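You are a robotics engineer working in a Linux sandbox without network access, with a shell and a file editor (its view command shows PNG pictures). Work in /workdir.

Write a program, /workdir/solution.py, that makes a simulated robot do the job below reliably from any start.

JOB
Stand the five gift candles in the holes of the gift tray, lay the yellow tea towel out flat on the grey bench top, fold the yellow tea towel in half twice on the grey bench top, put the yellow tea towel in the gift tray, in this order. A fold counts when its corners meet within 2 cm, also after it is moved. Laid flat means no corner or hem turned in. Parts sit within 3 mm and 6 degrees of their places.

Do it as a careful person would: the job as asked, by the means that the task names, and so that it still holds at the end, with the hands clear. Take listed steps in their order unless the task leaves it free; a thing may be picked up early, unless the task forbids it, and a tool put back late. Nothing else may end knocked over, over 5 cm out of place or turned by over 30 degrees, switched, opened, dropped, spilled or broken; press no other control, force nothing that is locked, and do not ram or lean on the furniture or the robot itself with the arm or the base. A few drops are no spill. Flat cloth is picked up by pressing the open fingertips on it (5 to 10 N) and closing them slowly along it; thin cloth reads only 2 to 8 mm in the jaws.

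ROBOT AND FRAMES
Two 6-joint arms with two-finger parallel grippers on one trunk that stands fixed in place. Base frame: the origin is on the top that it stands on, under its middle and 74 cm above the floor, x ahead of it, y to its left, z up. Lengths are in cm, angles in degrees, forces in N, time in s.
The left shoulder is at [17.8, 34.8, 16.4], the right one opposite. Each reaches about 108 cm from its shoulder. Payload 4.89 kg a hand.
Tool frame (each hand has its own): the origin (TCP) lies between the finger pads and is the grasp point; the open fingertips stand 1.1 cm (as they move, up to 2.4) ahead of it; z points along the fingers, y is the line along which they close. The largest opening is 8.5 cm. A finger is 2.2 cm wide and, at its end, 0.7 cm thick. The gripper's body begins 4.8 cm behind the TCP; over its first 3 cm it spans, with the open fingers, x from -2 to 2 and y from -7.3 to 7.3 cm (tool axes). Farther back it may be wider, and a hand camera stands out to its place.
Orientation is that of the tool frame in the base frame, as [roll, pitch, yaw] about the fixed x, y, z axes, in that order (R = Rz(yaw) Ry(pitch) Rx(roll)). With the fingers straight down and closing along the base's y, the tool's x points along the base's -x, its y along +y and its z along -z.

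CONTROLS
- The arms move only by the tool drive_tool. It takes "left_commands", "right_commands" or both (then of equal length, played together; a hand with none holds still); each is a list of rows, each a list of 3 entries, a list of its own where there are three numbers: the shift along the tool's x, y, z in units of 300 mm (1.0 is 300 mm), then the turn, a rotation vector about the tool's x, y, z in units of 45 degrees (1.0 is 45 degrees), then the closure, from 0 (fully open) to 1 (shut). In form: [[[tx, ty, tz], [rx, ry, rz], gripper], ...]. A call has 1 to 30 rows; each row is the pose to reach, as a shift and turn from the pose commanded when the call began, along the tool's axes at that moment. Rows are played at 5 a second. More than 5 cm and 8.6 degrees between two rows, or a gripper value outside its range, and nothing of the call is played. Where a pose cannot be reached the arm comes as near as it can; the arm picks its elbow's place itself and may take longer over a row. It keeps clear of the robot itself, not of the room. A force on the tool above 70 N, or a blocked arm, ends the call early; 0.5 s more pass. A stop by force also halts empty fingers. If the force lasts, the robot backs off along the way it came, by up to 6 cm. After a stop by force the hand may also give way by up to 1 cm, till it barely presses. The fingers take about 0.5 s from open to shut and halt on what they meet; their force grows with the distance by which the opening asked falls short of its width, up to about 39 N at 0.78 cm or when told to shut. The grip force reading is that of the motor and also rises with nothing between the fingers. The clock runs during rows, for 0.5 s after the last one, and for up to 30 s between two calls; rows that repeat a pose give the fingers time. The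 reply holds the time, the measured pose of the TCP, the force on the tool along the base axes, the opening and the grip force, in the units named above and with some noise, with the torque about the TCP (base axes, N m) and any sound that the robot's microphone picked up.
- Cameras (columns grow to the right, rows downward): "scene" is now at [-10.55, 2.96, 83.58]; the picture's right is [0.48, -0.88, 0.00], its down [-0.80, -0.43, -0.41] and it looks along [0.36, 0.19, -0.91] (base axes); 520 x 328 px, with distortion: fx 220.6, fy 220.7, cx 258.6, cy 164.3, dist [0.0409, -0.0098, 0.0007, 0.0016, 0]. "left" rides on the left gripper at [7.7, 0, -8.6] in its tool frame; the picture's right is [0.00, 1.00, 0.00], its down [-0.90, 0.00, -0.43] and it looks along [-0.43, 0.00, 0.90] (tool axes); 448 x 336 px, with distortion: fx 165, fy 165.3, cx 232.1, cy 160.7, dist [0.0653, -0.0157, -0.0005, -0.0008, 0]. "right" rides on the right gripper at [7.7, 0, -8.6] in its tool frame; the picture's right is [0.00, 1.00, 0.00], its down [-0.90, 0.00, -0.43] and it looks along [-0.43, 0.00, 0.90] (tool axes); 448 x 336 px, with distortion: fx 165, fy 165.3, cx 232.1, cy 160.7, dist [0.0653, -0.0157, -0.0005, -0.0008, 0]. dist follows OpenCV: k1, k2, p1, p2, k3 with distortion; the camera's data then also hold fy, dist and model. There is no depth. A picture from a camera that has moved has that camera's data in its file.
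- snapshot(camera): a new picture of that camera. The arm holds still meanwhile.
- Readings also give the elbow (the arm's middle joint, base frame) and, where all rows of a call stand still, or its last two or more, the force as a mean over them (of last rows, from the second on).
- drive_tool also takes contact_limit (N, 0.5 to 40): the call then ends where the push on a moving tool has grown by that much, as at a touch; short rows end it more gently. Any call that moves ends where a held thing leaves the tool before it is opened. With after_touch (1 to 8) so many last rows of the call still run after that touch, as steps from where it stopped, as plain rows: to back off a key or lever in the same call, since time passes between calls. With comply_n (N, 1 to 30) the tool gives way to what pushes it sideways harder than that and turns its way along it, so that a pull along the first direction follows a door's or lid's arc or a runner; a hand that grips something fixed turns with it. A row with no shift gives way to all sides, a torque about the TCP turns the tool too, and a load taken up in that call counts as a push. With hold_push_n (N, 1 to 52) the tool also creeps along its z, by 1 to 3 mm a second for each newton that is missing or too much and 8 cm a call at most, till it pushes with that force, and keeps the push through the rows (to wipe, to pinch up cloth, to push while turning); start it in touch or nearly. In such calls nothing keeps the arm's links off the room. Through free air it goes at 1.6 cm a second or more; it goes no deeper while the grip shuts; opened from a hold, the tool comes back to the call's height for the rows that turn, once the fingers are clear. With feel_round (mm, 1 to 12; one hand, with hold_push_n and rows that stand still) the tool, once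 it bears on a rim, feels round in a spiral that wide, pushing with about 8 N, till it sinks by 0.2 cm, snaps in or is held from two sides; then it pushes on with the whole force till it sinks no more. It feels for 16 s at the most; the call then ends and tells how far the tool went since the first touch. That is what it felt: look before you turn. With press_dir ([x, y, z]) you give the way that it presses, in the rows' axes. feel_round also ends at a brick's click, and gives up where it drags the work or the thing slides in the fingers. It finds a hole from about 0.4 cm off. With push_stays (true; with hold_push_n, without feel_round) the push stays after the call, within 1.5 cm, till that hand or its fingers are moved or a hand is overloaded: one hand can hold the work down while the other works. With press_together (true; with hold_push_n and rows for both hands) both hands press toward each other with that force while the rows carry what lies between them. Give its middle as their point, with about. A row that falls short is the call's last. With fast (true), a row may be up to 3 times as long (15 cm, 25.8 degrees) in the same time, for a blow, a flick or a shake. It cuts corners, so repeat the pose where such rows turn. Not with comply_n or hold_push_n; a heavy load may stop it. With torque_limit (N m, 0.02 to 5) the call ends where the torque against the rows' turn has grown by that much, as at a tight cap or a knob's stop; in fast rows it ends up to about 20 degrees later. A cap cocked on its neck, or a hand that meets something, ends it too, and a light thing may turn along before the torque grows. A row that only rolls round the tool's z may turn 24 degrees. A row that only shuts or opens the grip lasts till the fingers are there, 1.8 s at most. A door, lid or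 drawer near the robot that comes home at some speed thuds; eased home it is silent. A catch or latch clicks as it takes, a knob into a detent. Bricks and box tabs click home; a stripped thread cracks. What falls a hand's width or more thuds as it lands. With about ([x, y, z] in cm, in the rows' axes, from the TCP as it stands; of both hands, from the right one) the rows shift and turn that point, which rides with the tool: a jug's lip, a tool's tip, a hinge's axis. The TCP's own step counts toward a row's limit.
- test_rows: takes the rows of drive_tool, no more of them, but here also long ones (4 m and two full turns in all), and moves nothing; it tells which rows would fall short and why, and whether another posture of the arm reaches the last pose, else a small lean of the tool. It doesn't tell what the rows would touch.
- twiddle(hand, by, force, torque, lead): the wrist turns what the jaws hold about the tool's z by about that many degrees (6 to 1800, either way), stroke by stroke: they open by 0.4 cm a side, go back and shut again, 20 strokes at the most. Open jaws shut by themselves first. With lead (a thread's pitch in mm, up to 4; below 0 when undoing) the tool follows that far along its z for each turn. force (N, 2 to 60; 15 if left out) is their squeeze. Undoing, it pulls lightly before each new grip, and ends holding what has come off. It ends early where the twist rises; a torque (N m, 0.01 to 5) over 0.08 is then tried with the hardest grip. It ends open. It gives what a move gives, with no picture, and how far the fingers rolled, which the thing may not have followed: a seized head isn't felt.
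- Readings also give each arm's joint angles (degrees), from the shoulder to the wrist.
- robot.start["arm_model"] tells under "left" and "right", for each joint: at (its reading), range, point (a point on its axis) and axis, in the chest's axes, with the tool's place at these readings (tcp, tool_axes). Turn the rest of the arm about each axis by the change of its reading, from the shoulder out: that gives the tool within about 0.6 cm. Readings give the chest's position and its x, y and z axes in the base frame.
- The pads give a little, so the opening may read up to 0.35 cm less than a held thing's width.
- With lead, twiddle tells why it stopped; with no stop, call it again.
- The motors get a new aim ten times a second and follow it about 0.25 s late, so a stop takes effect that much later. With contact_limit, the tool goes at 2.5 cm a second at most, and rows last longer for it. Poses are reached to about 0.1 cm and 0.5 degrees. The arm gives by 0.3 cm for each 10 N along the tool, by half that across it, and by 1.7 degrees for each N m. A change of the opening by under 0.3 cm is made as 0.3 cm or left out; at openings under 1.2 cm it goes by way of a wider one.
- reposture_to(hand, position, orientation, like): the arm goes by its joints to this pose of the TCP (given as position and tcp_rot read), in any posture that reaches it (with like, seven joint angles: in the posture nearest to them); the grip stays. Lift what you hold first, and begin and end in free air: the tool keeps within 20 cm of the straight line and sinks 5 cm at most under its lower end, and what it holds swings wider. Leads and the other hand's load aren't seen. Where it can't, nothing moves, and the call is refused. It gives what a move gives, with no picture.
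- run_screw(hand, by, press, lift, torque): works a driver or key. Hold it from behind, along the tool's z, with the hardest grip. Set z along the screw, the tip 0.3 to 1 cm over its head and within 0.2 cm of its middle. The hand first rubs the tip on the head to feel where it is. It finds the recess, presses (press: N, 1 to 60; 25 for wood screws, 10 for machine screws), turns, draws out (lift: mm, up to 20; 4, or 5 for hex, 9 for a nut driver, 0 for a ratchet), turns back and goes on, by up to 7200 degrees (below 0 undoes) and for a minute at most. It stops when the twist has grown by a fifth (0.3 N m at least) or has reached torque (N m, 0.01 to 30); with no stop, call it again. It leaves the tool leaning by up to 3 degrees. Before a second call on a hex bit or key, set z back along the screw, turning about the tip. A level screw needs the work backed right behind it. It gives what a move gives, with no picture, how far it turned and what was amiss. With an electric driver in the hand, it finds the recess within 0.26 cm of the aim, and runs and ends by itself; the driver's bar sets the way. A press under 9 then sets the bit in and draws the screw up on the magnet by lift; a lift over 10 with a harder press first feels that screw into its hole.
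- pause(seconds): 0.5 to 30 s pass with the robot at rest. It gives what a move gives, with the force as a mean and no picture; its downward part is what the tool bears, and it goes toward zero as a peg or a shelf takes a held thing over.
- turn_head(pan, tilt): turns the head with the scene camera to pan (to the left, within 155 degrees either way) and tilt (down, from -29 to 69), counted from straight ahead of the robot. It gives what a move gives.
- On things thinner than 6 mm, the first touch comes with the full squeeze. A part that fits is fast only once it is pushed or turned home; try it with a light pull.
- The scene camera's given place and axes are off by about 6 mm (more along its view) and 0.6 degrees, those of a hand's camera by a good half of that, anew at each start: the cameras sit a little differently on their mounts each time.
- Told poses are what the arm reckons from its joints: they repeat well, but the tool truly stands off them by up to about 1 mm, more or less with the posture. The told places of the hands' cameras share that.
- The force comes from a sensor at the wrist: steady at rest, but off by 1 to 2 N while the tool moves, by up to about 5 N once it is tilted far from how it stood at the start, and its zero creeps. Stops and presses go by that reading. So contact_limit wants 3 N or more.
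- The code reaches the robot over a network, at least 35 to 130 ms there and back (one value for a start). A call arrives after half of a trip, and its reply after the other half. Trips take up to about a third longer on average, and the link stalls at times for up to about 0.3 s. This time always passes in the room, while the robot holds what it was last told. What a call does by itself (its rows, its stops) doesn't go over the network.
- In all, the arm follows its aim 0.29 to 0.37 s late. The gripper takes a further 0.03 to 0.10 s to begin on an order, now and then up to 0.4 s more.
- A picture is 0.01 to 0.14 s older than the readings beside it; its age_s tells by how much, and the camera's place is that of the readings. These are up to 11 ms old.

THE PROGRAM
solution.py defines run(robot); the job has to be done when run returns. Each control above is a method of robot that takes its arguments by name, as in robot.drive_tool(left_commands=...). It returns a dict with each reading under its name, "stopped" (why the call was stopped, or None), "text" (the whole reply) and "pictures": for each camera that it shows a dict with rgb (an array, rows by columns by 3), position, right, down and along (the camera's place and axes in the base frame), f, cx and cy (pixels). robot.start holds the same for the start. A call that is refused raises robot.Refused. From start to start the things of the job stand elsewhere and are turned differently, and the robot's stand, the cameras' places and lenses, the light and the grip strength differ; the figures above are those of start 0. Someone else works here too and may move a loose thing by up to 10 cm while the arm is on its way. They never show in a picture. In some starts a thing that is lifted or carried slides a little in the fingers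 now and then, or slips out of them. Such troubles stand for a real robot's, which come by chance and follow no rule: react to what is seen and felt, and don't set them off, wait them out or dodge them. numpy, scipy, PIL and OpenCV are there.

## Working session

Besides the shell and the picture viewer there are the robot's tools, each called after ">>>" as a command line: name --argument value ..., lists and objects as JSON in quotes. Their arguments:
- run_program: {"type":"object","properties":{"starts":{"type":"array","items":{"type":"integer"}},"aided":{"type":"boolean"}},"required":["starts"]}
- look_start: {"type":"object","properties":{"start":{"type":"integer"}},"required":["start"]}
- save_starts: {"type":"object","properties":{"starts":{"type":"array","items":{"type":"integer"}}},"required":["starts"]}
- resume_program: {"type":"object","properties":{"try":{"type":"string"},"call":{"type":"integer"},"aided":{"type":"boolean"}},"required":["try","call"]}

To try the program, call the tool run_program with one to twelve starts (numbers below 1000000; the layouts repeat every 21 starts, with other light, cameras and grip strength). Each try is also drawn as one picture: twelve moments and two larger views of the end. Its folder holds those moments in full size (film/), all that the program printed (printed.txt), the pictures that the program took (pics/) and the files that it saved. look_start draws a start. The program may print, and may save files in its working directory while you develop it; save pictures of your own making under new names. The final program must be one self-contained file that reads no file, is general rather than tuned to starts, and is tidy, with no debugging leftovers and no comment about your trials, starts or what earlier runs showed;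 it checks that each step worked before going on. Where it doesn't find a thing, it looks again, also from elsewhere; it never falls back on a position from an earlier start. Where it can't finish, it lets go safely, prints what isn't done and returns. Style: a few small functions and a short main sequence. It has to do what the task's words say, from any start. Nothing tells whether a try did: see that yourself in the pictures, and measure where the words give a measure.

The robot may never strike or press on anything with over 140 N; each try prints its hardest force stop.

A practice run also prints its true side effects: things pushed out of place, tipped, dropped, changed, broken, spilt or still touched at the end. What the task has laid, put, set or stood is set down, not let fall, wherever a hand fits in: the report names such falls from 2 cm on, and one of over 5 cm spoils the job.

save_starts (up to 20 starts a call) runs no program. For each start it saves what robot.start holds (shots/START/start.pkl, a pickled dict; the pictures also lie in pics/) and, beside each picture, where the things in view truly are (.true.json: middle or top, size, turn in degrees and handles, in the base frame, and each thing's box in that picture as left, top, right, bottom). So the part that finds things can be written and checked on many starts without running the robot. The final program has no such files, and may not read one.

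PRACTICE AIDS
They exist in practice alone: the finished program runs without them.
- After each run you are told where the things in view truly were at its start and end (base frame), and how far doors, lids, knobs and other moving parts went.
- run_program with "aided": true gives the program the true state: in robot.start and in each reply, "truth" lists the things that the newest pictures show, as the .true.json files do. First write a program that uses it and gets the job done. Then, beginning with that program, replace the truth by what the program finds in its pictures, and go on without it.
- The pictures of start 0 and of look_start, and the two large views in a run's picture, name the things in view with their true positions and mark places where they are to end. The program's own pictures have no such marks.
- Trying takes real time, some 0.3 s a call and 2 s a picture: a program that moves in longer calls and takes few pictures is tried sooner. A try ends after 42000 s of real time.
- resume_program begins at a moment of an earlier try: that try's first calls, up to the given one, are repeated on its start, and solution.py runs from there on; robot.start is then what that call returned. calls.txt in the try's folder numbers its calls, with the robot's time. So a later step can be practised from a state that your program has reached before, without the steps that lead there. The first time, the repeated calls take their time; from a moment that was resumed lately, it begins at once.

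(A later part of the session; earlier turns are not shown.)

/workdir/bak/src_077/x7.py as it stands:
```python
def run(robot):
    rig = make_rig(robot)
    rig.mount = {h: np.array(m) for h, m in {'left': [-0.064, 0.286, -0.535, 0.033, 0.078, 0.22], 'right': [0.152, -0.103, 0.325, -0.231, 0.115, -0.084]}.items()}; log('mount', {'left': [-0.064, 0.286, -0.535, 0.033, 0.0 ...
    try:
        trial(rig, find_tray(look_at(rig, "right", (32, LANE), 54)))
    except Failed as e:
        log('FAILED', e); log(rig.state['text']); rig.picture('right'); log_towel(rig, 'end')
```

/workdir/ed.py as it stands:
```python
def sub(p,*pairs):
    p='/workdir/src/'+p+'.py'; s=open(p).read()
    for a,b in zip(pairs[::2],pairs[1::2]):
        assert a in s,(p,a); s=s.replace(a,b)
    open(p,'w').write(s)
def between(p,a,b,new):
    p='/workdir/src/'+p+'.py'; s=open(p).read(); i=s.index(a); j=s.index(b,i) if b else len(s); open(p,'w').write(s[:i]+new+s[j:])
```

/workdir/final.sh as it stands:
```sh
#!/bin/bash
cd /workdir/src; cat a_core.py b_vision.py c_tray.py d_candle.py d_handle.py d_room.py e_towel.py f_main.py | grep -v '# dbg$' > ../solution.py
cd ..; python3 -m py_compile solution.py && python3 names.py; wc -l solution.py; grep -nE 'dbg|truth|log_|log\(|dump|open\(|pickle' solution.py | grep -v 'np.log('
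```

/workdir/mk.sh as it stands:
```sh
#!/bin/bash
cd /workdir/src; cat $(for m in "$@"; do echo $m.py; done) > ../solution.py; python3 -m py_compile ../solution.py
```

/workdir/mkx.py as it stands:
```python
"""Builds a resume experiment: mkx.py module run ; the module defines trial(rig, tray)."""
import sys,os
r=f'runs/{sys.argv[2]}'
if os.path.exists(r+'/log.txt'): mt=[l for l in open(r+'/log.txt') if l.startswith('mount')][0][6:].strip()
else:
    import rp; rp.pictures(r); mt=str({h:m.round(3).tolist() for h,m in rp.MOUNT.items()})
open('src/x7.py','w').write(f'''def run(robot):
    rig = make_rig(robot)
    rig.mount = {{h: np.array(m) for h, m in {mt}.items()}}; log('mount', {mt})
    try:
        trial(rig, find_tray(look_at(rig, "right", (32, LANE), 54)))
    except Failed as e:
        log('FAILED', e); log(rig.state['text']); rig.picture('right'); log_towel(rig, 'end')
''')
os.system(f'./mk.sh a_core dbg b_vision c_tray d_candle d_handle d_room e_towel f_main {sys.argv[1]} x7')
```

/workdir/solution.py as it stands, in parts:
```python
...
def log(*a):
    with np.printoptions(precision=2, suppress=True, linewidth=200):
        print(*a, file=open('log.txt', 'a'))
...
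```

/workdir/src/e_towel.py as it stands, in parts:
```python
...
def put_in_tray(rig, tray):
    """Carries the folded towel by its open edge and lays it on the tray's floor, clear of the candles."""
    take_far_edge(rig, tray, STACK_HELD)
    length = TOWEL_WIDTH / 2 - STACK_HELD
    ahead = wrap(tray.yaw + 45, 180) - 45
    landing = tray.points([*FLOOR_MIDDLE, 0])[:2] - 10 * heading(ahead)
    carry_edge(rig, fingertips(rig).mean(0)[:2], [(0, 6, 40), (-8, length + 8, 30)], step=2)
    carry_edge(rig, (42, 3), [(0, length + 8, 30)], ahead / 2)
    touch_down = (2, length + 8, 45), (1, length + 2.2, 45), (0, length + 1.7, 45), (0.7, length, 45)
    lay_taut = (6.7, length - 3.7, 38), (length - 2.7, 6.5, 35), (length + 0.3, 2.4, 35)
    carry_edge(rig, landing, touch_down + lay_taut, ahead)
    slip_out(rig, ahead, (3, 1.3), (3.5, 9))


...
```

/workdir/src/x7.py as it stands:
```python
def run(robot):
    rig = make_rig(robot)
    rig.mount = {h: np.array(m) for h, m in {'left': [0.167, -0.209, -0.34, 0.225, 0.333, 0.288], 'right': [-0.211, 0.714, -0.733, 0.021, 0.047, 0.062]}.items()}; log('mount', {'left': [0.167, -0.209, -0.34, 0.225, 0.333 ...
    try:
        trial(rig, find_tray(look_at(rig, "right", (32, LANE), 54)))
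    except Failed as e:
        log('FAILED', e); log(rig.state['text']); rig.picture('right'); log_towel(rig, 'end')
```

>>> resume_program --try "077_start307" --call 356 --aided true

```text
start 307: the program ran to its end; ended at 963 s after 35 calls; force stops 0; side effects: none; picture: runs/080_start307/film.png
truly, at the start (base frame, cm): gift tray middle [33.1, 18.2, 1.5], turned 107.0 degrees; gift candle middle [50.0, 41.5, 3.5], turned -55.0 degrees; gift candle middle [41.6, 52.8, 1.9], turned 1.0 degrees; gift candle middle [35.5, 44.2, 3.5], turned 90.0 degrees; gift candle middle [28.7, 44.2, 3.5], turned 90.0 degrees; yellow tea towel middle [35.2, -13.9, 1.9], its own corners [[23.8, -19.1, 0.1], [30.4, -12.2, 0.1], [30.7, -6.3, 0.1], [53.3, -19.6, 0.1]], 26% lying open; grey bench top top [15.7, -10.4, 0.0], turned -90.0 degrees; gift tray top [34.0, 15.4, 0.5], turned 107.0 degrees; candle board middle [35.5, 44.2, 0.5], turned 90.0 degrees; tealight pack middle [49.2, -46.8, 1.0], turned 93.0 degrees; birthday candle pack middle [41.4, -46.8, 0.9], turned 93.0 degrees
truly, at the end (base frame, cm): gift tray middle [36.1, 20.0, 1.5], turned 90.0 degrees; gift candle middle [42.2, 31.5, 3.1], turned -156.0 degrees; gift candle middle [29.8, 31.5, 3.1], turned -37.0 degrees; gift candle middle [48.4, 31.5, 3.1], turned 45.0 degrees; gift candle middle [36.0, 31.5, 3.1], turned 2.0 degrees; gift candle middle [23.6, 31.5, 3.1], turned -10.0 degrees; yellow tea towel middle [36.1, 17.7, 0.9], its own corners [[23.9, 9.5, 0.9], [24.6, 9.0, 0.9], [24.9, 9.3, 1.3], [24.0, 10.2, 0.7]], 27% lying open; grey bench top top [15.7, -10.4, 0.0], turned -90.0 degrees; gift tray top [36.1, 17.1, 0.5], turned 90.0 degrees; tealight pack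 middle [49.2, -46.8, 1.0], turned 93.0 degrees; birthday candle pack middle [41.4, -46.8, 0.9], turned 93.0 degrees; green mailer right inner wall middle [39.5, -58.6, 0.2], turned to 0.0 degrees (shut 90.0, open 0.0); green mailer right wall top middle [39.5, -62.1, 0.2], turned to 0.0 degrees (shut 90.0, open 0.0); matchbox middle [33.8, -46.8, 0.8], turned 93.0 degrees; green mailer right front ear middle [48.6, -66.7, 0.2], turned to -0.0 degrees (shut 90.0, open 0.0); green mailer right outer wall middle [39.5, -65.7, 0.2], turned to -0.0 degrees (shut 90.0, open 0.0)
truly, parts that move: green mailer right inner wall turns from 90 (shut) to 0 (open) degrees: 0 at the start, 0 to 0 on the way, 0 at the end; green mailer right wall top turns from 90 (shut) to 0 (open) degrees: 0 at the start, 0 to 0 on the way, 0 at the end; green mailer right outer wall turns from 90 (shut) to 0 (open) degrees: -0 at the start, -0 to -0 on the way, -0 at the end; green mailer right front ear turns from 90 (shut) to 0 (open) degrees: -0 at the start, -0 to -0 on the way, -0 at the end; green mailer right back ear turns from 90 (shut) to 0 (open) degrees: 0 at the start, 0 to 0 on the way, 0 at the end; green mailer right lid wing turns from 90 (shut) to 0 (open) degrees: 0 at the start, 0 to 0 on the way, 0 at the end
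```

```bash
cd /workdir; grep -v '^   \. ' runs/080_start307/log.txt;  grep '^   \. 2[4-9]\|^   \. 3[01]' runs/080_start307/log.txt
```

```text
mount {'left': [0.167, -0.209, -0.34, 0.225, 0.333, 0.288], 'right': [-0.211, 0.714, -0.733, 0.021, 0.047, 0.062]}
  contrast 0.73
tray [36.2  19.93] 90.0
  contrast 0.69
# survey call 5 t 894.0 real 5 [[50.7, -26.5, 0.5], [51.5, -25.9, 0.4], [51.5, -25.7, 0.7], [50.0, -26.2, 0.2]] 0.27 1.8
  area 446 [52.46 -1.83] [ 51.53 -26.46] [34.66 -0.77] [ 33.93 -26.15]
  contrast 0.72
# survey call 14 t 915.5 real 59 [[57.6, -26.6, 0.2], [58.4, -26.0, 0.1], [58.4, -25.6, 0.8], [56.9, -26.3, 0.1]] 0.26 1.8
  area 440 [58.39 -1.98] [ 58.43 -26.58] [40.78 -1.61] [ 40.82 -26.79]
# low call 17 t 925.6 real 71 [[57.5, -26.4, 1.5], [58.2, -25.8, 1.9], [58.1, -25.5, 2.3], [56.9, -26.2, 1.1]] 0.25 2.5
# shut call 20 t 930.9 real 92 [[57.2, -26.1, 2.4], [57.8, -25.4, 2.9], [57.8, -25.2, 3.0], [56.4, -26.0, 1.9]] 0.25 3.0
widths [0.43, 0.43]
# carry call 23 t 938.3 real 134 [[34.3, -6.2, 24.2], [35.1, -5.8, 24.9], [35.2, -5.6, 25.0], [34.1, -5.8, 23.4]] 0.08 25.0
depth [] [1.9 2.6 2.7 1. ]
# carry call 26 t 948.1 real 187 [[24.2, 10.9, 4.0], [25.0, 10.6, 4.6], [25.4, 10.7, 4.7], [24.2, 11.4, 3.2]] 0.25 4.7
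depth [] [1.9 2.6 2.6 1. ]
# slip_out call 28 t 949.8 real 195 [[24.3, 11.2, 4.3], [25.3, 10.8, 5.0], [25.6, 11.4, 5.5], [24.3, 11.7, 3.5]] 0.25 5.5
# slip_out call 30 t 951.4 real 201 [[23.9, 9.5, 0.9], [24.6, 9.0, 0.9], [24.9, 9.3, 1.3], [24.0, 10.2, 0.7]] 0.27 2.2
# slip_out call 32 t 953.6 real 203 [[23.9, 9.5, 0.9], [24.6, 9.0, 0.9], [24.9, 9.3, 1.3], [24.0, 10.2, 0.7]] 0.27 2.2
  contrast 0.69
STAGE fold 35 [0.6 0.7 0.9 1.1 1.4 1.4] 2.2 [36.1, 17.7, 0.9]
excess [-0.63  0.56] [ -8.11 -12.88] [ 8.51 12.53]
   . 24 t=945.2 left [  45.97   21.11   14.3     0.32  -40.7  -180.01] F [-1.1, -1.8, 1.9] w 0.43 14.1
   . 24 t=945.2 right [ 26.43  21.22  14.28  -0.   -41.     0.  ] F [-1.4, -0.6, -2.2] w 0.43 18.3
   . 25 t=948.1 left [  45.91   10.61    4.39    0.29  -34.9  -180.23] F [-1.2, -1.4, 2.0] w 0.43 14.5
   . 25 t=948.1 right [ 26.42  10.69   4.46   0.06 -35.3    0.1 ] F [-1.6, -0.5, -1.1] w 0.43 18.8
   . 27 t=949.8 left [  45.86   11.95    5.2    -0.06  -35.1  -180.1 ] F [-1.5, -1.4, 1.3] w 3.04 0.0
   . 27 t=949.8 right [ 26.42  12.01   5.2    0.24 -35.2    0.04] F [-1.8, -1.0, -1.3] w 2.94 0.1
   . 29 t=951.4 left [  45.95    8.87    6.46    0.07  -34.8  -179.54] F [-1.3, -1.6, 1.3] w 3.04 0.1
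   . 29 t=951.4 right [ 26.42   8.97   6.55   0.24 -35.2    0.04] F [-0.6, -1.2, -2.2] w 2.94 0.1
   . 31 t=953.6 left [  45.8     8.42   14.18   -0.21  -35.1  -180.17] F [-1.4, -2.0, 1.6] w 3.04 0.0
   . 31 t=953.6 right [ 26.38   8.48  14.32  -0.16 -35.3   -0.43] F [-1.8, -1.0, -2.6] w 2.94 0.1
```

```bash
cd /workdir; cat > e1.py <<'EOF'
from ed import *
sub('e_towel','(length - 2.7, 6.5, 35), (length + 0.3, 2.4, 35)','(length - 2.7, 6.5, 32), (length + 0.3, 2.4, 30)')
EOF
PYTHONPATH=/workdir python3 e1.py; SOL=bak/final_077.py python3 mkx.py y3 077_start296
```

```text
(no output)
```

>>> resume_program --try "077_start296" --call 496 --aided true

```text
start 296: the program ran to its end; ended at 1356 s after 35 calls; force stops 0; side effects: none; picture: runs/081_start296/film.png
truly, at the start (base frame, cm): gift tray middle [30.7, 19.1, 1.5], turned -105.0 degrees; gift candle middle [50.9, 45.2, 3.5], turned 90.0 degrees; gift candle middle [44.1, 45.1, 3.5], turned 90.0 degrees; gift candle middle [37.3, 45.1, 3.5], turned 90.0 degrees; gift candle middle [30.1, 53.2, 1.9], turned -1.0 degrees; gift candle middle [23.7, 45.0, 3.5], turned 90.0 degrees; yellow tea towel middle [41.7, -6.7, 2.3], its own corners [[31.6, -13.7, 0.1], [36.7, -5.9, 0.1], [41.2, -0.9, 3.3], [57.3, -9.4, -0.8]], 22% lying open; grey bench top top [15.7, -10.3, 0.0], turned -90.0 degrees; gift tray top [31.4, 21.9, 0.5], turned -105.0 degrees; green t-shirt middle [15.6, 69.3, 3.6], its own corners (two of the hem, then the upper outer ends) [[23.6, 69.0, 0.3], [16.1, 67.1, 0.2], [13.8, 79.3, 0.1], [21.6, 62.2, 0.3]], the middle of its top edge [6.3, 74.7, 0.2], 18% lying open; candle board middle [37.3, 45.1, 0.5], turned 90.0 degrees
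truly, at the end (base frame, cm): gift tray middle [33.9, 20.0, 1.5], turned -90.0 degrees; gift candle middle [33.8, 8.6, 3.1], turned -15.0 degrees; gift candle middle [40.1, 8.5, 3.1], turned -27.0 degrees; gift candle middle [27.6, 8.6, 3.1], turned -32.0 degrees; gift candle middle [46.4, 8.5, 3.1], turned -139.0 degrees; gift candle middle [21.4, 8.5, 3.1], turned 105.0 degrees; yellow tea towel middle [33.7, 23.3, 0.9], its own corners [[21.8, 15.3, 0.7], [22.0, 14.7, 0.8], [21.9, 15.0, 1.3], [21.6, 15.6, 0.6]], 27% lying open; grey bench top top [15.7, -10.3, 0.0], turned -90.0 degrees; gift tray top [33.9, 22.9, 0.5], turned -90.0 degrees; tealight pack middle [49.2, -46.8, 1.0], turned 93.0 degrees; birthday candle pack middle [41.4, -46.8, 0.9], turned 93.0 degrees; green mailer right inner wall middle [39.5, -58.6, 0.2], turned to 0.0 degrees (shut 90.0, open 0.0); green mailer right wall top middle [39.5, -62.1, 0.2], turned to 0.0 degrees (shut 90.0, open 0.0); matchbox middle [33.8, -46.8, 0.8], turned 93.0 degrees; green mailer right front ear middle [48.6, -66.7, 0.2], turned to -0.0 degrees (shut 90.0, open 0.0); green mailer right outer wall middle [39.5, -65.7, 0.2], turned to -0.0 degrees (shut 90.0, open 0.0)
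truly, parts that move: green mailer right inner wall turns from 90 (shut) to 0 (open) degrees: 0 at the start, 0 to 0 on the way, 0 at the end; green mailer right wall top turns from 90 (shut) to 0 (open) degrees: 0 at the start, 0 to 0 on the way, 0 at the end; green mailer right outer wall turns from 90 (shut) to 0 (open) degrees: -0 at the start, -0 to -0 on the way, -0 at the end; green mailer right front ear turns from 90 (shut) to 0 (open) degrees: -0 at the start, -0 to -0 on the way, -0 at the end
```

```bash
cd /workdir; ./final.sh; grep -v '^   \. ' runs/081_start296/log.txt
```

```text
undefined set()
unused set()
1354 solution.py
mount {'left': [0.131, 0.076, 0.55, 0.179, 0.497, 0.206], 'right': [-0.155, 0.204, 0.356, 0.438, 0.092, -0.192]}
  contrast 0.8
tray [33.94 20.1 ] -90.2
  contrast 0.81
# survey call 5 t 1287.8 real 2066 [[50.7, -26.0, 0.3], [51.5, -25.7, 0.3], [51.3, -25.8, 0.5], [50.5, -25.8, 0.1]] 0.26 1.8
  area 445 [53.07 -1.38] [ 51.48 -26.01] [35.4   0.14] [ 33.62 -25.08]
  contrast 0.81
# survey call 14 t 1309.0 real 2118 [[57.6, -26.2, -0.1], [58.3, -25.9, -0.3], [58.1, -26.0, 0.3], [57.3, -26.1, -0.2]] 0.25 1.8
  area 436 [58.62 -1.6 ] [ 58.19 -26.02] [41.01 -1.19] [ 40.79 -26.39]
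# low call 17 t 1319.0 real 2129 [[57.5, -26.2, 1.4], [58.3, -25.8, 1.7], [58.0, -25.9, 1.8], [57.3, -26.1, 1.2]] 0.25 2.3
# shut call 20 t 1324.2 real 2148 [[57.2, -25.9, 2.5], [57.8, -25.5, 3.0], [57.7, -25.5, 3.1], [56.9, -25.9, 2.2]] 0.25 3.1
widths [0.44, 0.41]
# carry call 23 t 1331.5 real 2185 [[34.3, -6.2, 24.2], [34.8, -6.1, 25.0], [34.6, -6.0, 24.9], [34.1, -6.1, 23.9]] 0.08 25.0
depth [] [1.9 2.7 2.6 1.5]
# carry call 26 t 1341.9 real 2245 [[22.0, 17.0, 3.9], [22.5, 16.6, 4.7], [22.5, 16.8, 4.6], [21.9, 17.0, 3.6]] 0.24 4.8
depth [] [1.8 2.7 2.5 1.6]
# slip_out call 28 t 1343.5 real 2254 [[22.3, 17.1, 4.3], [22.8, 16.7, 5.1], [22.8, 17.1, 5.4], [22.1, 17.2, 3.8]] 0.24 5.4
# slip_out call 30 t 1345.0 real 2261 [[21.8, 15.3, 0.7], [22.0, 14.7, 0.8], [21.9, 15.0, 1.3], [21.6, 15.6, 0.6]] 0.27 2.2
# slip_out call 32 t 1347.2 real 2264 [[21.8, 15.3, 0.7], [22.0, 14.7, 0.8], [21.9, 15.0, 1.3], [21.6, 15.6, 0.6]] 0.27 2.2
  contrast 0.63
STAGE fold 35 [0.4 0.6 0.6 0.7 1.  1. ] 2.2 [33.7, 23.3, 0.9]
excess [-0.75  0.35] [ -8.09 -12.61] [ 8.38 12.4 ]
```

```bash
cd /workdir; ./final.sh; cp solution.py bak/final_082.py; rm -rf bak/src_082; cp -r src bak/src_082; diff bak/final_077.py solution.py; grep -c "dbg\|log(" solution.py
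```

```text
undefined set()
unused set()
1354 solution.py
824,825c824,825
< OVERHANG = 2.5      # how far an edge stands out over the bench's front to be taken by its faces
< HELD = 1.5          # how deep such an edge then lies in the jaws
---
> HELD = 1.5          # how deep an edge lies in the jaws; it is slid 1 cm more than this over the bench's front
> STACK_HELD = 2.5    # the same for all four layers, of which a hidden one may fall short
1010c1010
< def push_out(rig, tray):
---
> def push_out(rig, tray, overhang):
1017c1017
<         goal = (BENCH_FRONT + OVERHANG, np.clip(left[1], -2, 1.5))
---
>         goal = (BENCH_FRONT + overhang, np.clip(left[1], -2, 1.5))
1092c1092
< def take_far_edge(rig, tray, inset=2.6):
---
> def take_far_edge(rig, tray, held=HELD, inset=2.6):
1095c1095
<         if grip_corners(rig, push_out(rig, tray)[:, 1] + (-inset, inset)):
---
>         if grip_corners(rig, push_out(rig, tray, held + 1)[:, 1] + (-inset, inset)):
1267c1267,1268
<     if towel.misfit((length + beyond) / 2, width) > within:
---
>     crease_askew = abs(np.subtract(*towel.near) @ heading(towel.skew))
>     if max(towel.misfit((length + beyond) / 2, width), 1.25 * crease_askew) > within:
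1274,1275c1275,1276
<     take_far_edge(rig, tray)
<     length = TOWEL_WIDTH / 2 - HELD
---
>     take_far_edge(rig, tray, STACK_HELD)
>     length = TOWEL_WIDTH / 2 - STACK_HELD
1281c1282
<     lay_taut = (6.7, length - 3.7, 38), (length - 2.7, 6.5, 30), (length + 0.3, 2.4, 26)
---
>     lay_taut = (6.7, length - 3.7, 38), (length - 2.7, 6.5, 32), (length + 0.3, 2.4, 30)
1283c1284
<     slip_out(rig, ahead, (2, 1.3), (2.5, 9))
---
>     slip_out(rig, ahead, (3, 1.3), (3.5, 9))
5
```

>>> run_program --starts '[308,309,310,311,312,313,314,315,316,317,318,319]'

```text
start 308: the program ran to its end; ended at 2535 s after 994 calls; force stops 0; side effects: none; picture: runs/082_start308/film.png
truly, at the start (base frame, cm): gift tray middle [34.6, 19.3, 1.5], turned 88.0 degrees; gift candle middle [45.5, 45.5, 3.5], turned 93.0 degrees; gift candle middle [38.7, 45.1, 3.5], turned 93.0 degrees; gift candle middle [31.9, 44.8, 3.5], turned 93.0 degrees; gift candle middle [22.2, 41.2, 3.5], turned 132.0 degrees; gift candle middle [19.1, 52.2, 1.9], turned 0.0 degrees; yellow tea towel middle [33.3, -10.8, 1.9], its own corners [[23.7, -18.2, 0.1], [28.9, -9.4, 0.1], [28.8, 2.5, 2.8], [49.8, -11.5, 0.1]], 23% lying open; grey bench top top [15.7, -10.4, 0.0], turned -90.0 degrees; gift tray top [34.5, 16.4, 0.5], turned 88.0 degrees; green t-shirt middle [15.7, 69.3, 3.6], its own corners (two of the hem, then the upper outer ends) [[23.6, 69.0, 0.3], [16.1, 67.1, 0.2], [13.8, 79.3, 0.1], [21.6, 62.2, 0.3]], the middle of its top edge [6.3, 74.6, 0.2], 18% lying open; candle board middle [31.9, 44.8, 0.5], turned 93.0 degrees; tealight pack middle [49.2, -46.8, 1.0], turned 93.0 degrees
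truly, at the end (base frame, cm): gift tray middle [35.1, 19.5, 1.5], turned 87.0 degrees; gift candle middle [35.6, 31.1, 3.1], turned 152.0 degrees; gift candle middle [41.8, 30.8, 3.1], turned 128.0 degrees; gift candle middle [29.4, 31.2, 3.1], turned 8.0 degrees; gift candle middle [23.2, 31.5, 3.1], turned 94.0 degrees; gift candle middle [48.0, 30.4, 3.1], turned -111.0 degrees; yellow tea towel middle [34.8, 17.1, 0.9], its own corners [[22.7, 9.3, 0.8], [23.0, 8.8, 0.8], [22.8, 9.6, 1.7], [22.7, 9.3, 0.6]], 26% lying open; grey bench top top [15.7, -10.4, 0.0], turned -90.0 degrees; gift tray top [35.0, 16.6, 0.5], turned 87.0 degrees; tealight pack middle [49.2, -46.8, 1.0], turned 93.0 degrees; birthday candle pack middle [41.4, -46.8, 0.9], turned 93.0 degrees; green mailer right inner wall middle [39.5, -58.6, 0.2], turned to 0.0 degrees (shut 90.0, open 0.0); green mailer right wall top middle [39.5, -62.1, 0.2], turned to 0.0 degrees (shut 90.0, open 0.0); matchbox middle [33.8, -46.8, 0.8], turned 93.0 degrees; green mailer right front ear middle [48.6, -66.7, 0.2], turned to -0.0 degrees (shut 90.0, open 0.0); green mailer right outer wall middle [39.5, -65.7, 0.2], turned to -0.0 degrees (shut 90.0, open 0.0)
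truly, parts that move: green mailer right inner wall turns from 90 (shut) to 0 (open) degrees: 0 at the start, 0 to 0 on the way, 0 at the end; green mailer right wall top turns from 90 (shut) to 0 (open) degrees: 0 at the start, 0 to 0 on the way, 0 at the end; green mailer right front ear turns from 90 (shut) to 0 (open) degrees: -0 at the start, -0 to -0 on the way, -0 at the end; green mailer right outer wall turns from 90 (shut) to 0 (open) degrees: -0 at the start, -0 to -0 on the way, -0 at the end; green mailer right back ear turns from 90 (shut) to 0 (open) degrees: 0 at the start, 0 to 0 on the way, 0 at the end; green mailer right lid wing turns from 90 (shut) to 0 (open) degrees: 0 at the start, 0 to 0 on the way, 0 at the end
Spreading the towel anew: the towel is not in the fingers
Starting over with the towel: the towel's corners don't meet
Spreading the towel anew: the towel is not in the fingers

start 309: the program ran to its end; ended at 979 s after 390 calls; force stops 0; side effects: none; picture: runs/082_start309/film.png
truly, at the start (base frame, cm): gift tray middle [32.8, 16.5, 1.5], turned 78.0 degrees; gift candle middle [52.8, 47.4, 2.6], turned 155.0 degrees; gift candle middle [44.1, 47.9, 3.5], turned -168.0 degrees; gift candle middle [32.9, 47.8, 3.5], turned 102.0 degrees; gift candle middle [20.0, 42.9, 3.5], turned -81.0 degrees; gift candle middle [19.4, 53.2, 1.9], turned 7.0 degrees; yellow tea towel middle [31.7, -9.8, 2.1], its own corners [[21.9, -17.9, 0.1], [27.2, -9.5, 0.1], [27.1, -4.6, 0.1], [46.6, -15.7, 0.1]], 23% lying open; grey bench top top [15.7, -10.3, 0.0], turned -90.0 degrees; gift tray top [32.1, 13.6, 0.5], turned 78.0 degrees; green t-shirt middle [15.6, 69.3, 3.6], its own corners (two of the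 hem, then the upper outer ends) [[23.6, 69.0, 0.3], [16.1, 67.1, 0.2], [13.8, 79.3, 0.1], [21.6, 62.2, 0.3]], the middle of its top edge [6.3, 74.7, 0.2], 18% lying open; candle board middle [32.9, 47.8, 0.5], turned 102.0 degrees; tealight pack middle [49.2, -46.8, 1.0], turned 93.0 degrees
truly, at the end (base frame, cm): gift tray middle [32.9, 16.8, 1.5], turned 78.0 degrees; gift candle middle [47.4, 25.3, 3.1], turned 119.0 degrees; gift candle middle [35.3, 28.1, 3.1], turned -132.0 degrees; gift candle middle [41.4, 26.7, 3.1], turned 125.0 degrees; gift candle middle [23.1, 30.6, 3.1], turned -118.0 degrees; gift candle middle [29.2, 29.3, 3.1], turned 62.0 degrees; yellow tea towel middle [32.3, 14.8, 0.9], its own corners [[18.8, 9.1, 0.8], [19.3, 8.5, 0.9], [19.2, 9.4, 1.1], [19.0, 9.3, 0.6]], 27% lying open; grey bench top top [15.7, -10.3, 0.0], turned -90.0 degrees; gift tray top [32.3, 13.9, 0.5], turned 78.0 degrees; tealight pack middle [49.2, -46.8, 1.0], turned 93.0 degrees; birthday candle pack middle [41.4, -46.8, 0.9], turned 93.0 degrees; green mailer right inner wall middle [39.5, -58.6, 0.2], turned to 0.0 degrees (shut 90.0, open 0.0); green mailer right wall top middle [39.5, -62.1, 0.2], turned to 0.0 degrees (shut 90.0, open 0.0); matchbox middle [33.8, -46.8, 0.8], turned 93.0 degrees; green mailer right front ear middle [48.6, -66.7, 0.2], turned to -0.0 degrees (shut 90.0, open 0.0); green mailer right outer wall middle [39.5, -65.7, 0.2], turned to -0.0 degrees (shut 90.0, open 0.0)
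truly, parts that move: green mailer right inner wall turns from 90 (shut) to 0 (open) degrees: 0 at the start, 0 to 0 on the way, 0 at the end; green mailer right wall top turns from 90 (shut) to 0 (open) degrees: 0 at the start, 0 to 0 on the way, 0 at the end; green mailer right front ear turns from 90 (shut) to 0 (open) degrees: -0 at the start, -0 to -0 on the way, -0 at the end; green mailer right outer wall turns from 90 (shut) to 0 (open) degrees: -0 at the start, -0 to -0 on the way, -0 at the end; green mailer front wall turns from 90 (shut) to 0 (open) degrees: 0 at the start, 0 to 0 on the way, 0 at the end; green mailer right lid wing turns from 90 (shut) to 0 (open) degrees: 0 at the start, 0 to 0 on the way, 0 at the end; green mailer right back ear turns from 90 (shut) to 0 (open) degrees: 0 at the start, 0 to 0 on the way, 0 at the end

start 310: the program ran to its end; ended at 1041 s after 415 calls; force stops 0; side effects: none; picture: runs/082_start310/film.png
truly, at the start (base frame, cm): gift tray middle [29.6, 17.6, 1.5], turned 80.0 degrees; gift candle middle [50.3, 44.1, 3.5], turned 22.0 degrees; gift candle middle [44.7, 47.3, 3.5], turned 88.0 degrees; gift candle middle [39.0, 47.5, 3.5], turned -55.0 degrees; gift candle middle [31.5, 44.7, 3.5], turned -26.0 degrees; gift candle middle [24.7, 39.6, 2.6], turned 20.0 degrees; yellow tea towel middle [32.0, -9.2, 2.0], its own corners [[20.8, -14.7, 0.1], [27.3, -7.3, 0.1], [31.5, -3.3, 1.7], [49.4, -15.4, 0.1]], 25% lying open; grey bench top top [15.7, -10.4, 0.0], turned -90.0 degrees; gift tray top [29.1, 14.7, 0.5], turned 80.0 degrees; green t-shirt middle [15.7, 69.3, 3.6], its own corners (two of the hem, then the upper outer ends) [[23.6, 69.0, 0.3], [16.1, 67.1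, 0.2], [13.8, 79.3, 0.1], [21.6, 62.2, 0.3]], the middle of its top edge [6.3, 74.6, 0.2], 18% lying open; candle board middle [37.9, 47.5, 0.5], turned 88.0 degrees; tealight pack middle [49.2, -46.8, 1.0], turned 93.0 degrees; birthday candle pack middle [41.4, -46.8, 0.9], turned 93.0 degrees
truly, at the end (base frame, cm): gift tray middle [29.9, 17.0, 1.5], turned 80.0 degrees; gift candle middle [44.1, 26.1, 3.1], turned -3.0 degrees; gift candle middle [32.0, 28.3, 3.1], turned -8.0 degrees; gift candle middle [38.0, 27.3, 3.1], turned -20.0 degrees; gift candle middle [25.8, 29.4, 3.1], turned -85.0 degrees; gift candle middle [19.8, 30.5, 3.1], turned -34.0 degrees; yellow tea towel middle [29.1, 14.8, 0.9], its own corners [[15.8, 8.7, 0.8], [16.4, 8.1, 0.9], [16.3, 8.7, 1.3], [16.1, 8.9, 0.6]], 26% lying open; grey bench top top [15.7, -10.4, 0.0], turned -90.0 degrees; gift tray top [29.4, 14.2, 0.5], turned 80.0 degrees; tealight pack middle [49.2, -46.8, 1.0], turned 93.0 degrees; birthday candle pack middle [41.4, -46.8, 0.9], turned 93.0 degrees; green mailer right inner wall middle [39.5, -58.6, 0.2], turned to 0.0 degrees (shut 90.0, open 0.0); green mailer right wall top middle [39.5, -62.1, 0.2], turned to 0.0 degrees (shut 90.0, open 0.0); matchbox middle [33.8, -46.8, 0.8], turned 93.0 degrees; green mailer right front ear middle [48.6, -66.7, 0.2], turned to -0.0 degrees (shut 90.0, open 0.0); green mailer right outer wall middle [39.5, -65.7, 0.2], turned to -0.0 degrees (shut 90.0, open 0.0)
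truly, parts that move: green mailer right inner wall turns from 90 (shut) to 0 (open) degrees: 0 at the start, 0 to 0 on the way, 0 at the end; green mailer right wall top turns from 90 (shut) to 0 (open) degrees: 0 at the start, 0 to 0 on the way, 0 at the end; green mailer right front ear turns from 90 (shut) to 0 (open) degrees: -0 at the start, -0 to -0 on the way, -0 at the end; green mailer right outer wall turns from 90 (shut) to 0 (open) degrees: -0 at the start, -0 to -0 on the way, -0 at the end; green mailer right lid wing turns from 90 (shut) to 0 (open) degrees: 0 at the start, 0 to 0 on the way, 0 at the end; green mailer right back ear turns from 90 (shut) to 0 (open) degrees: 0 at the start, 0 to 0 on the way, 0 at the end
Looking at the candles anew: the candle is not in the fingers

start 311: the program ran to its end; ended at 1423 s after 568 calls; force stops 0; side effects: none; picture: runs/082_start311/film.png
truly, at the start (base frame, cm): gift tray middle [30.2, 19.7, 1.5], turned 101.0 degrees; gift candle middle [48.8, 44.6, 3.5], turned 90.0 degrees; gift candle middle [42.0, 44.5, 3.5], turned 90.0 degrees; gift candle middle [35.8, 52.6, 1.9], turned -178.0 degrees; gift candle middle [27.7, 43.7, 3.5], turned 142.0 degrees; gift candle middle [21.6, 44.4, 3.5], turned 90.0 degrees; yellow tea towel middle [32.2, -14.5, 2.0], its own corners [[21.5, -19.4, 0.1], [27.7, -12.0, 0.1], [30.4, 1.8, 0.1], [48.7, -18.0, 0.1]], 24% lying open; grey bench top top [15.7, -10.4, 0.0], turned -90.0 degrees; gift tray top [30.8, 16.8, 0.5], turned 101.0 degrees; green t-shirt middle [15.7, 69.3, 3.6], its own corners (two of the hem, then the upper outer ends) [[23.6, 69.0, 0.3], [16.1, 67.1, 0.2], [13.8, 79.3, 0.1], [21.6, 62.2, 0.3]], the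 middle of its top edge [6.3, 74.6, 0.2], 18% lying open; candle board middle [35.2, 44.5, 0.5], turned 90.0 degrees; tealight pack middle [49.2, -46.8, 1.0], turned 93.0 degrees; birthday candle pack middle [41.4, -46.8, 0.9], turned 93.0 degrees; matchbox middle [33.8, -46.8, 0.8], turned 93.0 degrees
truly, at the end (base frame, cm): gift tray middle [30.3, 19.6, 1.5], turned 101.0 degrees; gift candle middle [34.3, 32.1, 3.1], turned -7.0 degrees; gift candle middle [28.2, 31.0, 3.1], turned 30.0 degrees; gift candle middle [16.0, 28.7, 3.1], turned -123.0 degrees; gift candle middle [40.5, 33.2, 3.1], turned 106.0 degrees; gift candle middle [22.1, 29.9, 3.1], turned 66.0 degrees; yellow tea towel middle [30.3, 17.1, 0.9], its own corners [[20.2, 6.6, 0.6], [20.7, 7.1, 1.6], [20.4, 6.8, 1.6], [20.4, 6.6, 1.5]], 26% lying open; grey bench top top [15.7, -10.4, 0.0], turned -90.0 degrees; gift tray top [30.8, 16.8, 0.5], turned 101.0 degrees; tealight pack middle [49.2, -46.8, 1.0], turned 93.0 degrees; birthday candle pack middle [41.4, -46.8, 0.9], turned 93.0 degrees; green mailer right inner wall middle [39.5, -58.6, 0.2], turned to 0.0 degrees (shut 90.0, open 0.0); green mailer right wall top middle [39.5, -62.1, 0.2], turned to 0.0 degrees (shut 90.0, open 0.0); matchbox middle [33.8, -46.8, 0.8], turned 93.0 degrees; green mailer right front ear middle [48.6, -66.7, 0.2], turned to -0.0 degrees (shut 90.0, open 0.0); green mailer right outer wall middle [39.5, -65.7, 0.2], turned to -0.0 degrees (shut 90.0, open 0.0)
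truly, parts that move: green mailer right inner wall turns from 90 (shut) to 0 (open) degrees: 0 at the start, 0 to 0 on the way, 0 at the end; green mailer right wall top turns from 90 (shut) to 0 (open) degrees: 0 at the start, 0 to 0 on the way, 0 at the end; green mailer right front ear turns from 90 (shut) to 0 (open) degrees: -0 at the start, -0 to -0 on the way, -0 at the end; green mailer right outer wall turns from 90 (shut) to 0 (open) degrees: -0 at the start, -0 to -0 on the way, -0 at the end; green mailer right lid wing turns from 90 (shut) to 0 (open) degrees: 0 at the start, 0 to 0 on the way, 0 at the end; green mailer right back ear turns from 90 (shut) to 0 (open) degrees: 0 at the start, 0 to 0 on the way, 0 at the end
Spreading the towel anew: the right hand can't get hold of the towel's edge

start 312: the program ran to its end; ended at 930 s after 377 calls; force stops 0; side effects: none; picture: runs/082_start312/film.png
truly, at the start (base frame, cm): gift tray middle [34.8, 15.4, 1.5], turned 89.0 degrees; gift candle middle [48.7, 43.9, 3.5], turned 155.0 degrees; gift candle middle [41.5, 47.8, 3.5], turned 174.0 degrees; gift candle middle [34.9, 43.7, 3.5], turned 71.0 degrees; gift candle middle [25.0, 44.3, 3.5], turned 115.0 degrees; gift candle middle [18.7, 47.8, 2.6], turned -18.0 degrees; yellow tea towel middle [32.0, -15.4, 1.8], its own corners [[20.3, -19.8, 0.1], [27.3, -13.2, 0.1], [30.6, -0.6, 2.5], [48.4, -24.4, 0.1]], 27% lying open; grey bench top top [15.7, -10.4, 0.0], turned -90.0 degrees; gift tray top [34.8, 12.5, 0.5], turned 89.0 degrees; green t-shirt middle [15.7, 69.3, 3.6], its own corners (two of the hem, then the upper outer ends) [[23.6, 69.0, 0.3], [16.1, 67.1, 0.2], [13.8, 79.3, 0.1], [21.6, 62.2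, 0.3]], the middle of its top edge [6.3, 74.6, 0.2], 18% lying open; candle board middle [33.3, 43.4, 0.5], turned 101.0 degrees; tealight pack middle [49.2, -46.8, 1.0], turned 93.0 degrees; birthday candle pack middle [41.4, -46.8, 0.9], turned 93.0 degrees
truly, at the end (base frame, cm): gift tray middle [34.9, 15.6, 1.5], turned 89.0 degrees; gift candle middle [35.1, 27.2, 3.1], turned -143.0 degrees; gift candle middle [41.3, 27.1, 3.1], turned -150.0 degrees; gift candle middle [28.8, 27.3, 3.1], turned -2.0 degrees; gift candle middle [22.6, 27.4, 3.1], turned 31.0 degrees; gift candle middle [47.4, 27.0, 3.1], turned -53.0 degrees; yellow tea towel middle [34.5, 13.3, 0.8], its own corners [[22.3, 5.2, 0.7], [22.8, 4.8, 0.8], [22.5, 5.7, 1.1], [22.6, 5.2, 0.6]], 27% lying open; grey bench top top [15.7, -10.4, 0.0], turned -90.0 degrees; gift tray top [34.8, 12.7, 0.5], turned 89.0 degrees; tealight pack middle [49.2, -46.8, 1.0], turned 93.0 degrees; birthday candle pack middle [41.4, -46.8, 0.9], turned 93.0 degrees; green mailer right inner wall middle [39.5, -58.6, 0.2], turned to 0.0 degrees (shut 90.0, open 0.0); green mailer right wall top middle [39.5, -62.1, 0.2], turned to 0.0 degrees (shut 90.0, open 0.0); matchbox middle [33.8, -46.8, 0.8], turned 93.0 degrees; green mailer right front ear middle [48.6, -66.7, 0.2], turned to -0.0 degrees (shut 90.0, open 0.0); green mailer right outer wall middle [39.5, -65.7, 0.2], turned to -0.0 degrees (shut 90.0, open 0.0)
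truly, parts that move: green mailer right inner wall turns from 90 (shut) to 0 (open) degrees: 0 at the start, 0 to 0 on the way, 0 at the end; green mailer right wall top turns from 90 (shut) to 0 (open) degrees: 0 at the start, 0 to 0 on the way, 0 at the end; green mailer right front ear turns from 90 (shut) to 0 (open) degrees: -0 at the start, -0 to -0 on the way, -0 at the end; green mailer right outer wall turns from 90 (shut) to 0 (open) degrees: -0 at the start, -0 to -0 on the way, -0 at the end; green mailer right back ear turns from 90 (shut) to 0 (open) degrees: 0 at the start, 0 to 0 on the way, 0 at the end; green mailer right lid wing turns from 90 (shut) to 0 (open) degrees: 0 at the start, 0 to 0 on the way, 0 at the end

start 313: the program ran to its end; ended at 1498 s after 596 calls; force stops 0; side effects: none; picture: runs/082_start313/film.png
truly, at the start (base frame, cm): gift tray middle [26.0, 16.8, 1.5], turned 15.0 degrees; gift candle middle [50.7, 45.8, 3.5], turned 94.0 degrees; gift candle middle [44.3, 40.2, 3.5], turned -161.0 degrees; gift candle middle [37.7, 43.1, 3.5], turned 93.0 degrees; gift candle middle [30.9, 42.8, 3.5], turned 93.0 degrees; gift candle middle [24.2, 40.7, 3.5], turned -63.0 degrees; yellow tea towel middle [33.1, -8.8, 2.0], its own corners [[22.0, -13.9, 0.1], [28.0, -6.8, 0.1], [34.6, -2.7, 2.3], [50.2, -16.4, 0.1]], 25% lying open; grey bench top top [15.7, -10.4, 0.0], turned -90.0 degrees; gift tray top [23.2, 16.1, 0.5], turned 15.0 degrees; candle board middle [37.7, 43.1, 0.5], turned 93.0 degrees; tealight pack middle [49.2, -46.8, 1.0], turned 93.0 degrees
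truly, at the end (base frame, cm): gift tray middle [25.9, 16.4, 1.5], turned 11.0 degrees; gift candle middle [38.5, 12.5, 3.1], turned 70.0 degrees; gift candle middle [36.0, 24.7, 3.1], turned 167.0 degrees; gift candle middle [39.7, 6.5, 3.1], turned -53.0 degrees; gift candle middle [37.2, 18.6, 3.1], turned 76.0 degrees; gift candle middle [34.8, 30.8, 3.1], turned 165.0 degrees; yellow tea towel middle [22.9, 15.2, 0.9], its own corners [[33.5, 5.7, 1.1], [32.8, 4.9, 0.6], [33.5, 5.2, 0.9], [33.8, 5.6, 0.9]], 27% lying open; grey bench top top [15.7, -10.4, 0.0], turned -90.0 degrees; gift tray top [23.1, 15.8, 0.5], turned 11.0 degrees; tealight pack middle [49.2, -46.8, 1.0], turned 93.0 degrees; birthday candle pack middle [41.4, -46.8, 0.9], turned 93.0 degrees; green mailer right inner wall middle [39.5, -58.6, 0.2], turned to 0.0 degrees (shut 90.0, open 0.0); green mailer right wall top middle [39.5, -62.1, 0.2], turned to 0.0 degrees (shut 90.0, open 0.0); matchbox middle [33.8, -46.8, 0.8], turned 93.0 degrees; green mailer right front ear middle [48.6, -66.7, 0.2], turned to -0.0 degrees (shut 90.0, open 0.0); green mailer right outer wall middle [39.5, -65.7, 0.2], turned to -0.0 degrees (shut 90.0, open 0.0)
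truly, parts that move: green mailer right inner wall turns from 90 (shut) to 0 (open) degrees: 0 at the start, 0 to 0 on the way, 0 at the end; green mailer right wall top turns from 90 (shut) to 0 (open) degrees: 0 at the start, 0 to 0 on the way, 0 at the end; green mailer right front ear turns from 90 (shut) to 0 (open) degrees: -0 at the start, -0 to -0 on the way, -0 at the end; green mailer right outer wall turns from 90 (shut) to 0 (open) degrees: -0 at the start, -0 to -0 on the way, -0 at the end; green mailer right lid wing turns from 90 (shut) to 0 (open) degrees: 0 at the start, 0 to 0 on the way, 0 at the end; green mailer right back ear turns from 90 (shut) to 0 (open) degrees: 0 at the start, 0 to 0 on the way, 0 at the end
Looking at the candles anew: the candle does not get down

start 314: the program ran to its end; ended at 1541 s after 610 calls; force stops 0; side effects: none; picture: runs/082_start314/film.png
truly, at the start (base frame, cm): gift tray middle [33.9, 19.5, 1.5], turned 89.0 degrees; gift candle middle [49.5, 41.2, 3.5], turned -18.0 degrees; gift candle middle [43.3, 43.6, 3.5], turned 87.0 degrees; gift candle middle [35.3, 42.5, 3.5], turned 65.0 degrees; gift candle middle [29.7, 44.3, 3.5], turned 87.0 degrees; gift candle middle [22.4, 47.4, 3.5], turned 67.0 degrees; yellow tea towel middle [36.1, -8.5, 2.0], its own corners [[25.9, -15.3, 0.1], [31.3, -8.0, 0.1], [31.0, -2.6, 0.1], [52.8, -13.3, 0.1]], 24% lying open; grey bench top top [15.7, -10.4, 0.0], turned -90.0 degrees; gift tray top [33.8, 16.6, 0.5], turned 89.0 degrees; green t-shirt middle [15.7, 69.3, 3.6], its own corners (two of the hem, then the upper outer ends) [[23.6, 69.0, 0.3], [16.1, 67.1, 0.2], [13.8, 79.3, 0.1], [21.6, 62.2, 0.3]], the middle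 of its top edge [6.3, 74.6, 0.2], 18% lying open
truly, at the end (base frame, cm): gift tray middle [34.0, 19.5, 1.5], turned 89.0 degrees; gift candle middle [40.6, 30.9, 3.1], turned 30.0 degrees; gift candle middle [46.8, 30.7, 3.1], turned 74.0 degrees; gift candle middle [34.4, 31.1, 3.1], turned 125.0 degrees; gift candle middle [28.2, 31.1, 3.1], turned 1.0 degrees; gift candle middle [21.9, 31.3, 3.1], turned -5.0 degrees; yellow tea towel middle [33.4, 16.8, 0.9], its own corners [[21.8, 8.9, 1.1], [21.3, 9.2, 0.6], [21.4, 9.0, 0.7], [21.9, 8.5, 0.8]], 25% lying open; grey bench top top [15.7, -10.4, 0.0], turned -90.0 degrees; gift tray top [33.9, 16.6, 0.5], turned 89.0 degrees; tealight pack middle [49.2, -46.8, 1.0], turned 93.0 degrees; birthday candle pack middle [41.4, -46.8, 0.9], turned 93.0 degrees; green mailer right inner wall middle [39.5, -58.6, 0.2], turned to 0.0 degrees (shut 90.0, open 0.0); green mailer right wall top middle [39.5, -62.1, 0.2], turned to 0.0 degrees (shut 90.0, open 0.0); matchbox middle [33.8, -46.8, 0.8], turned 93.0 degrees; green mailer right front ear middle [48.6, -66.7, 0.2], turned to -0.0 degrees (shut 90.0, open 0.0); green mailer right outer wall middle [39.5, -65.7, 0.2], turned to -0.0 degrees (shut 90.0, open 0.0)
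truly, parts that move: green mailer right inner wall turns from 90 (shut) to 0 (open) degrees: 0 at the start, 0 to 0 on the way, 0 at the end; green mailer right wall top turns from 90 (shut) to 0 (open) degrees: 0 at the start, 0 to 0 on the way, 0 at the end; green mailer right front ear turns from 90 (shut) to 0 (open) degrees: -0 at the start, -0 to -0 on the way, -0 at the end; green mailer right outer wall turns from 90 (shut) to 0 (open) degrees: -0 at the start, -0 to -0 on the way, -0 at the end; green mailer right lid wing turns from 90 (shut) to 0 (open) degrees: 0 at the start, 0 to 0 on the way, 0 at the end; green mailer right back ear turns from 90 (shut) to 0 (open) degrees: 0 at the start, 0 to 0 on the way, 0 at the end

start 315: the program ran to its end; ended at 1024 s after 437 calls; force stops 0; side effects: none; picture: runs/082_start315/film.png
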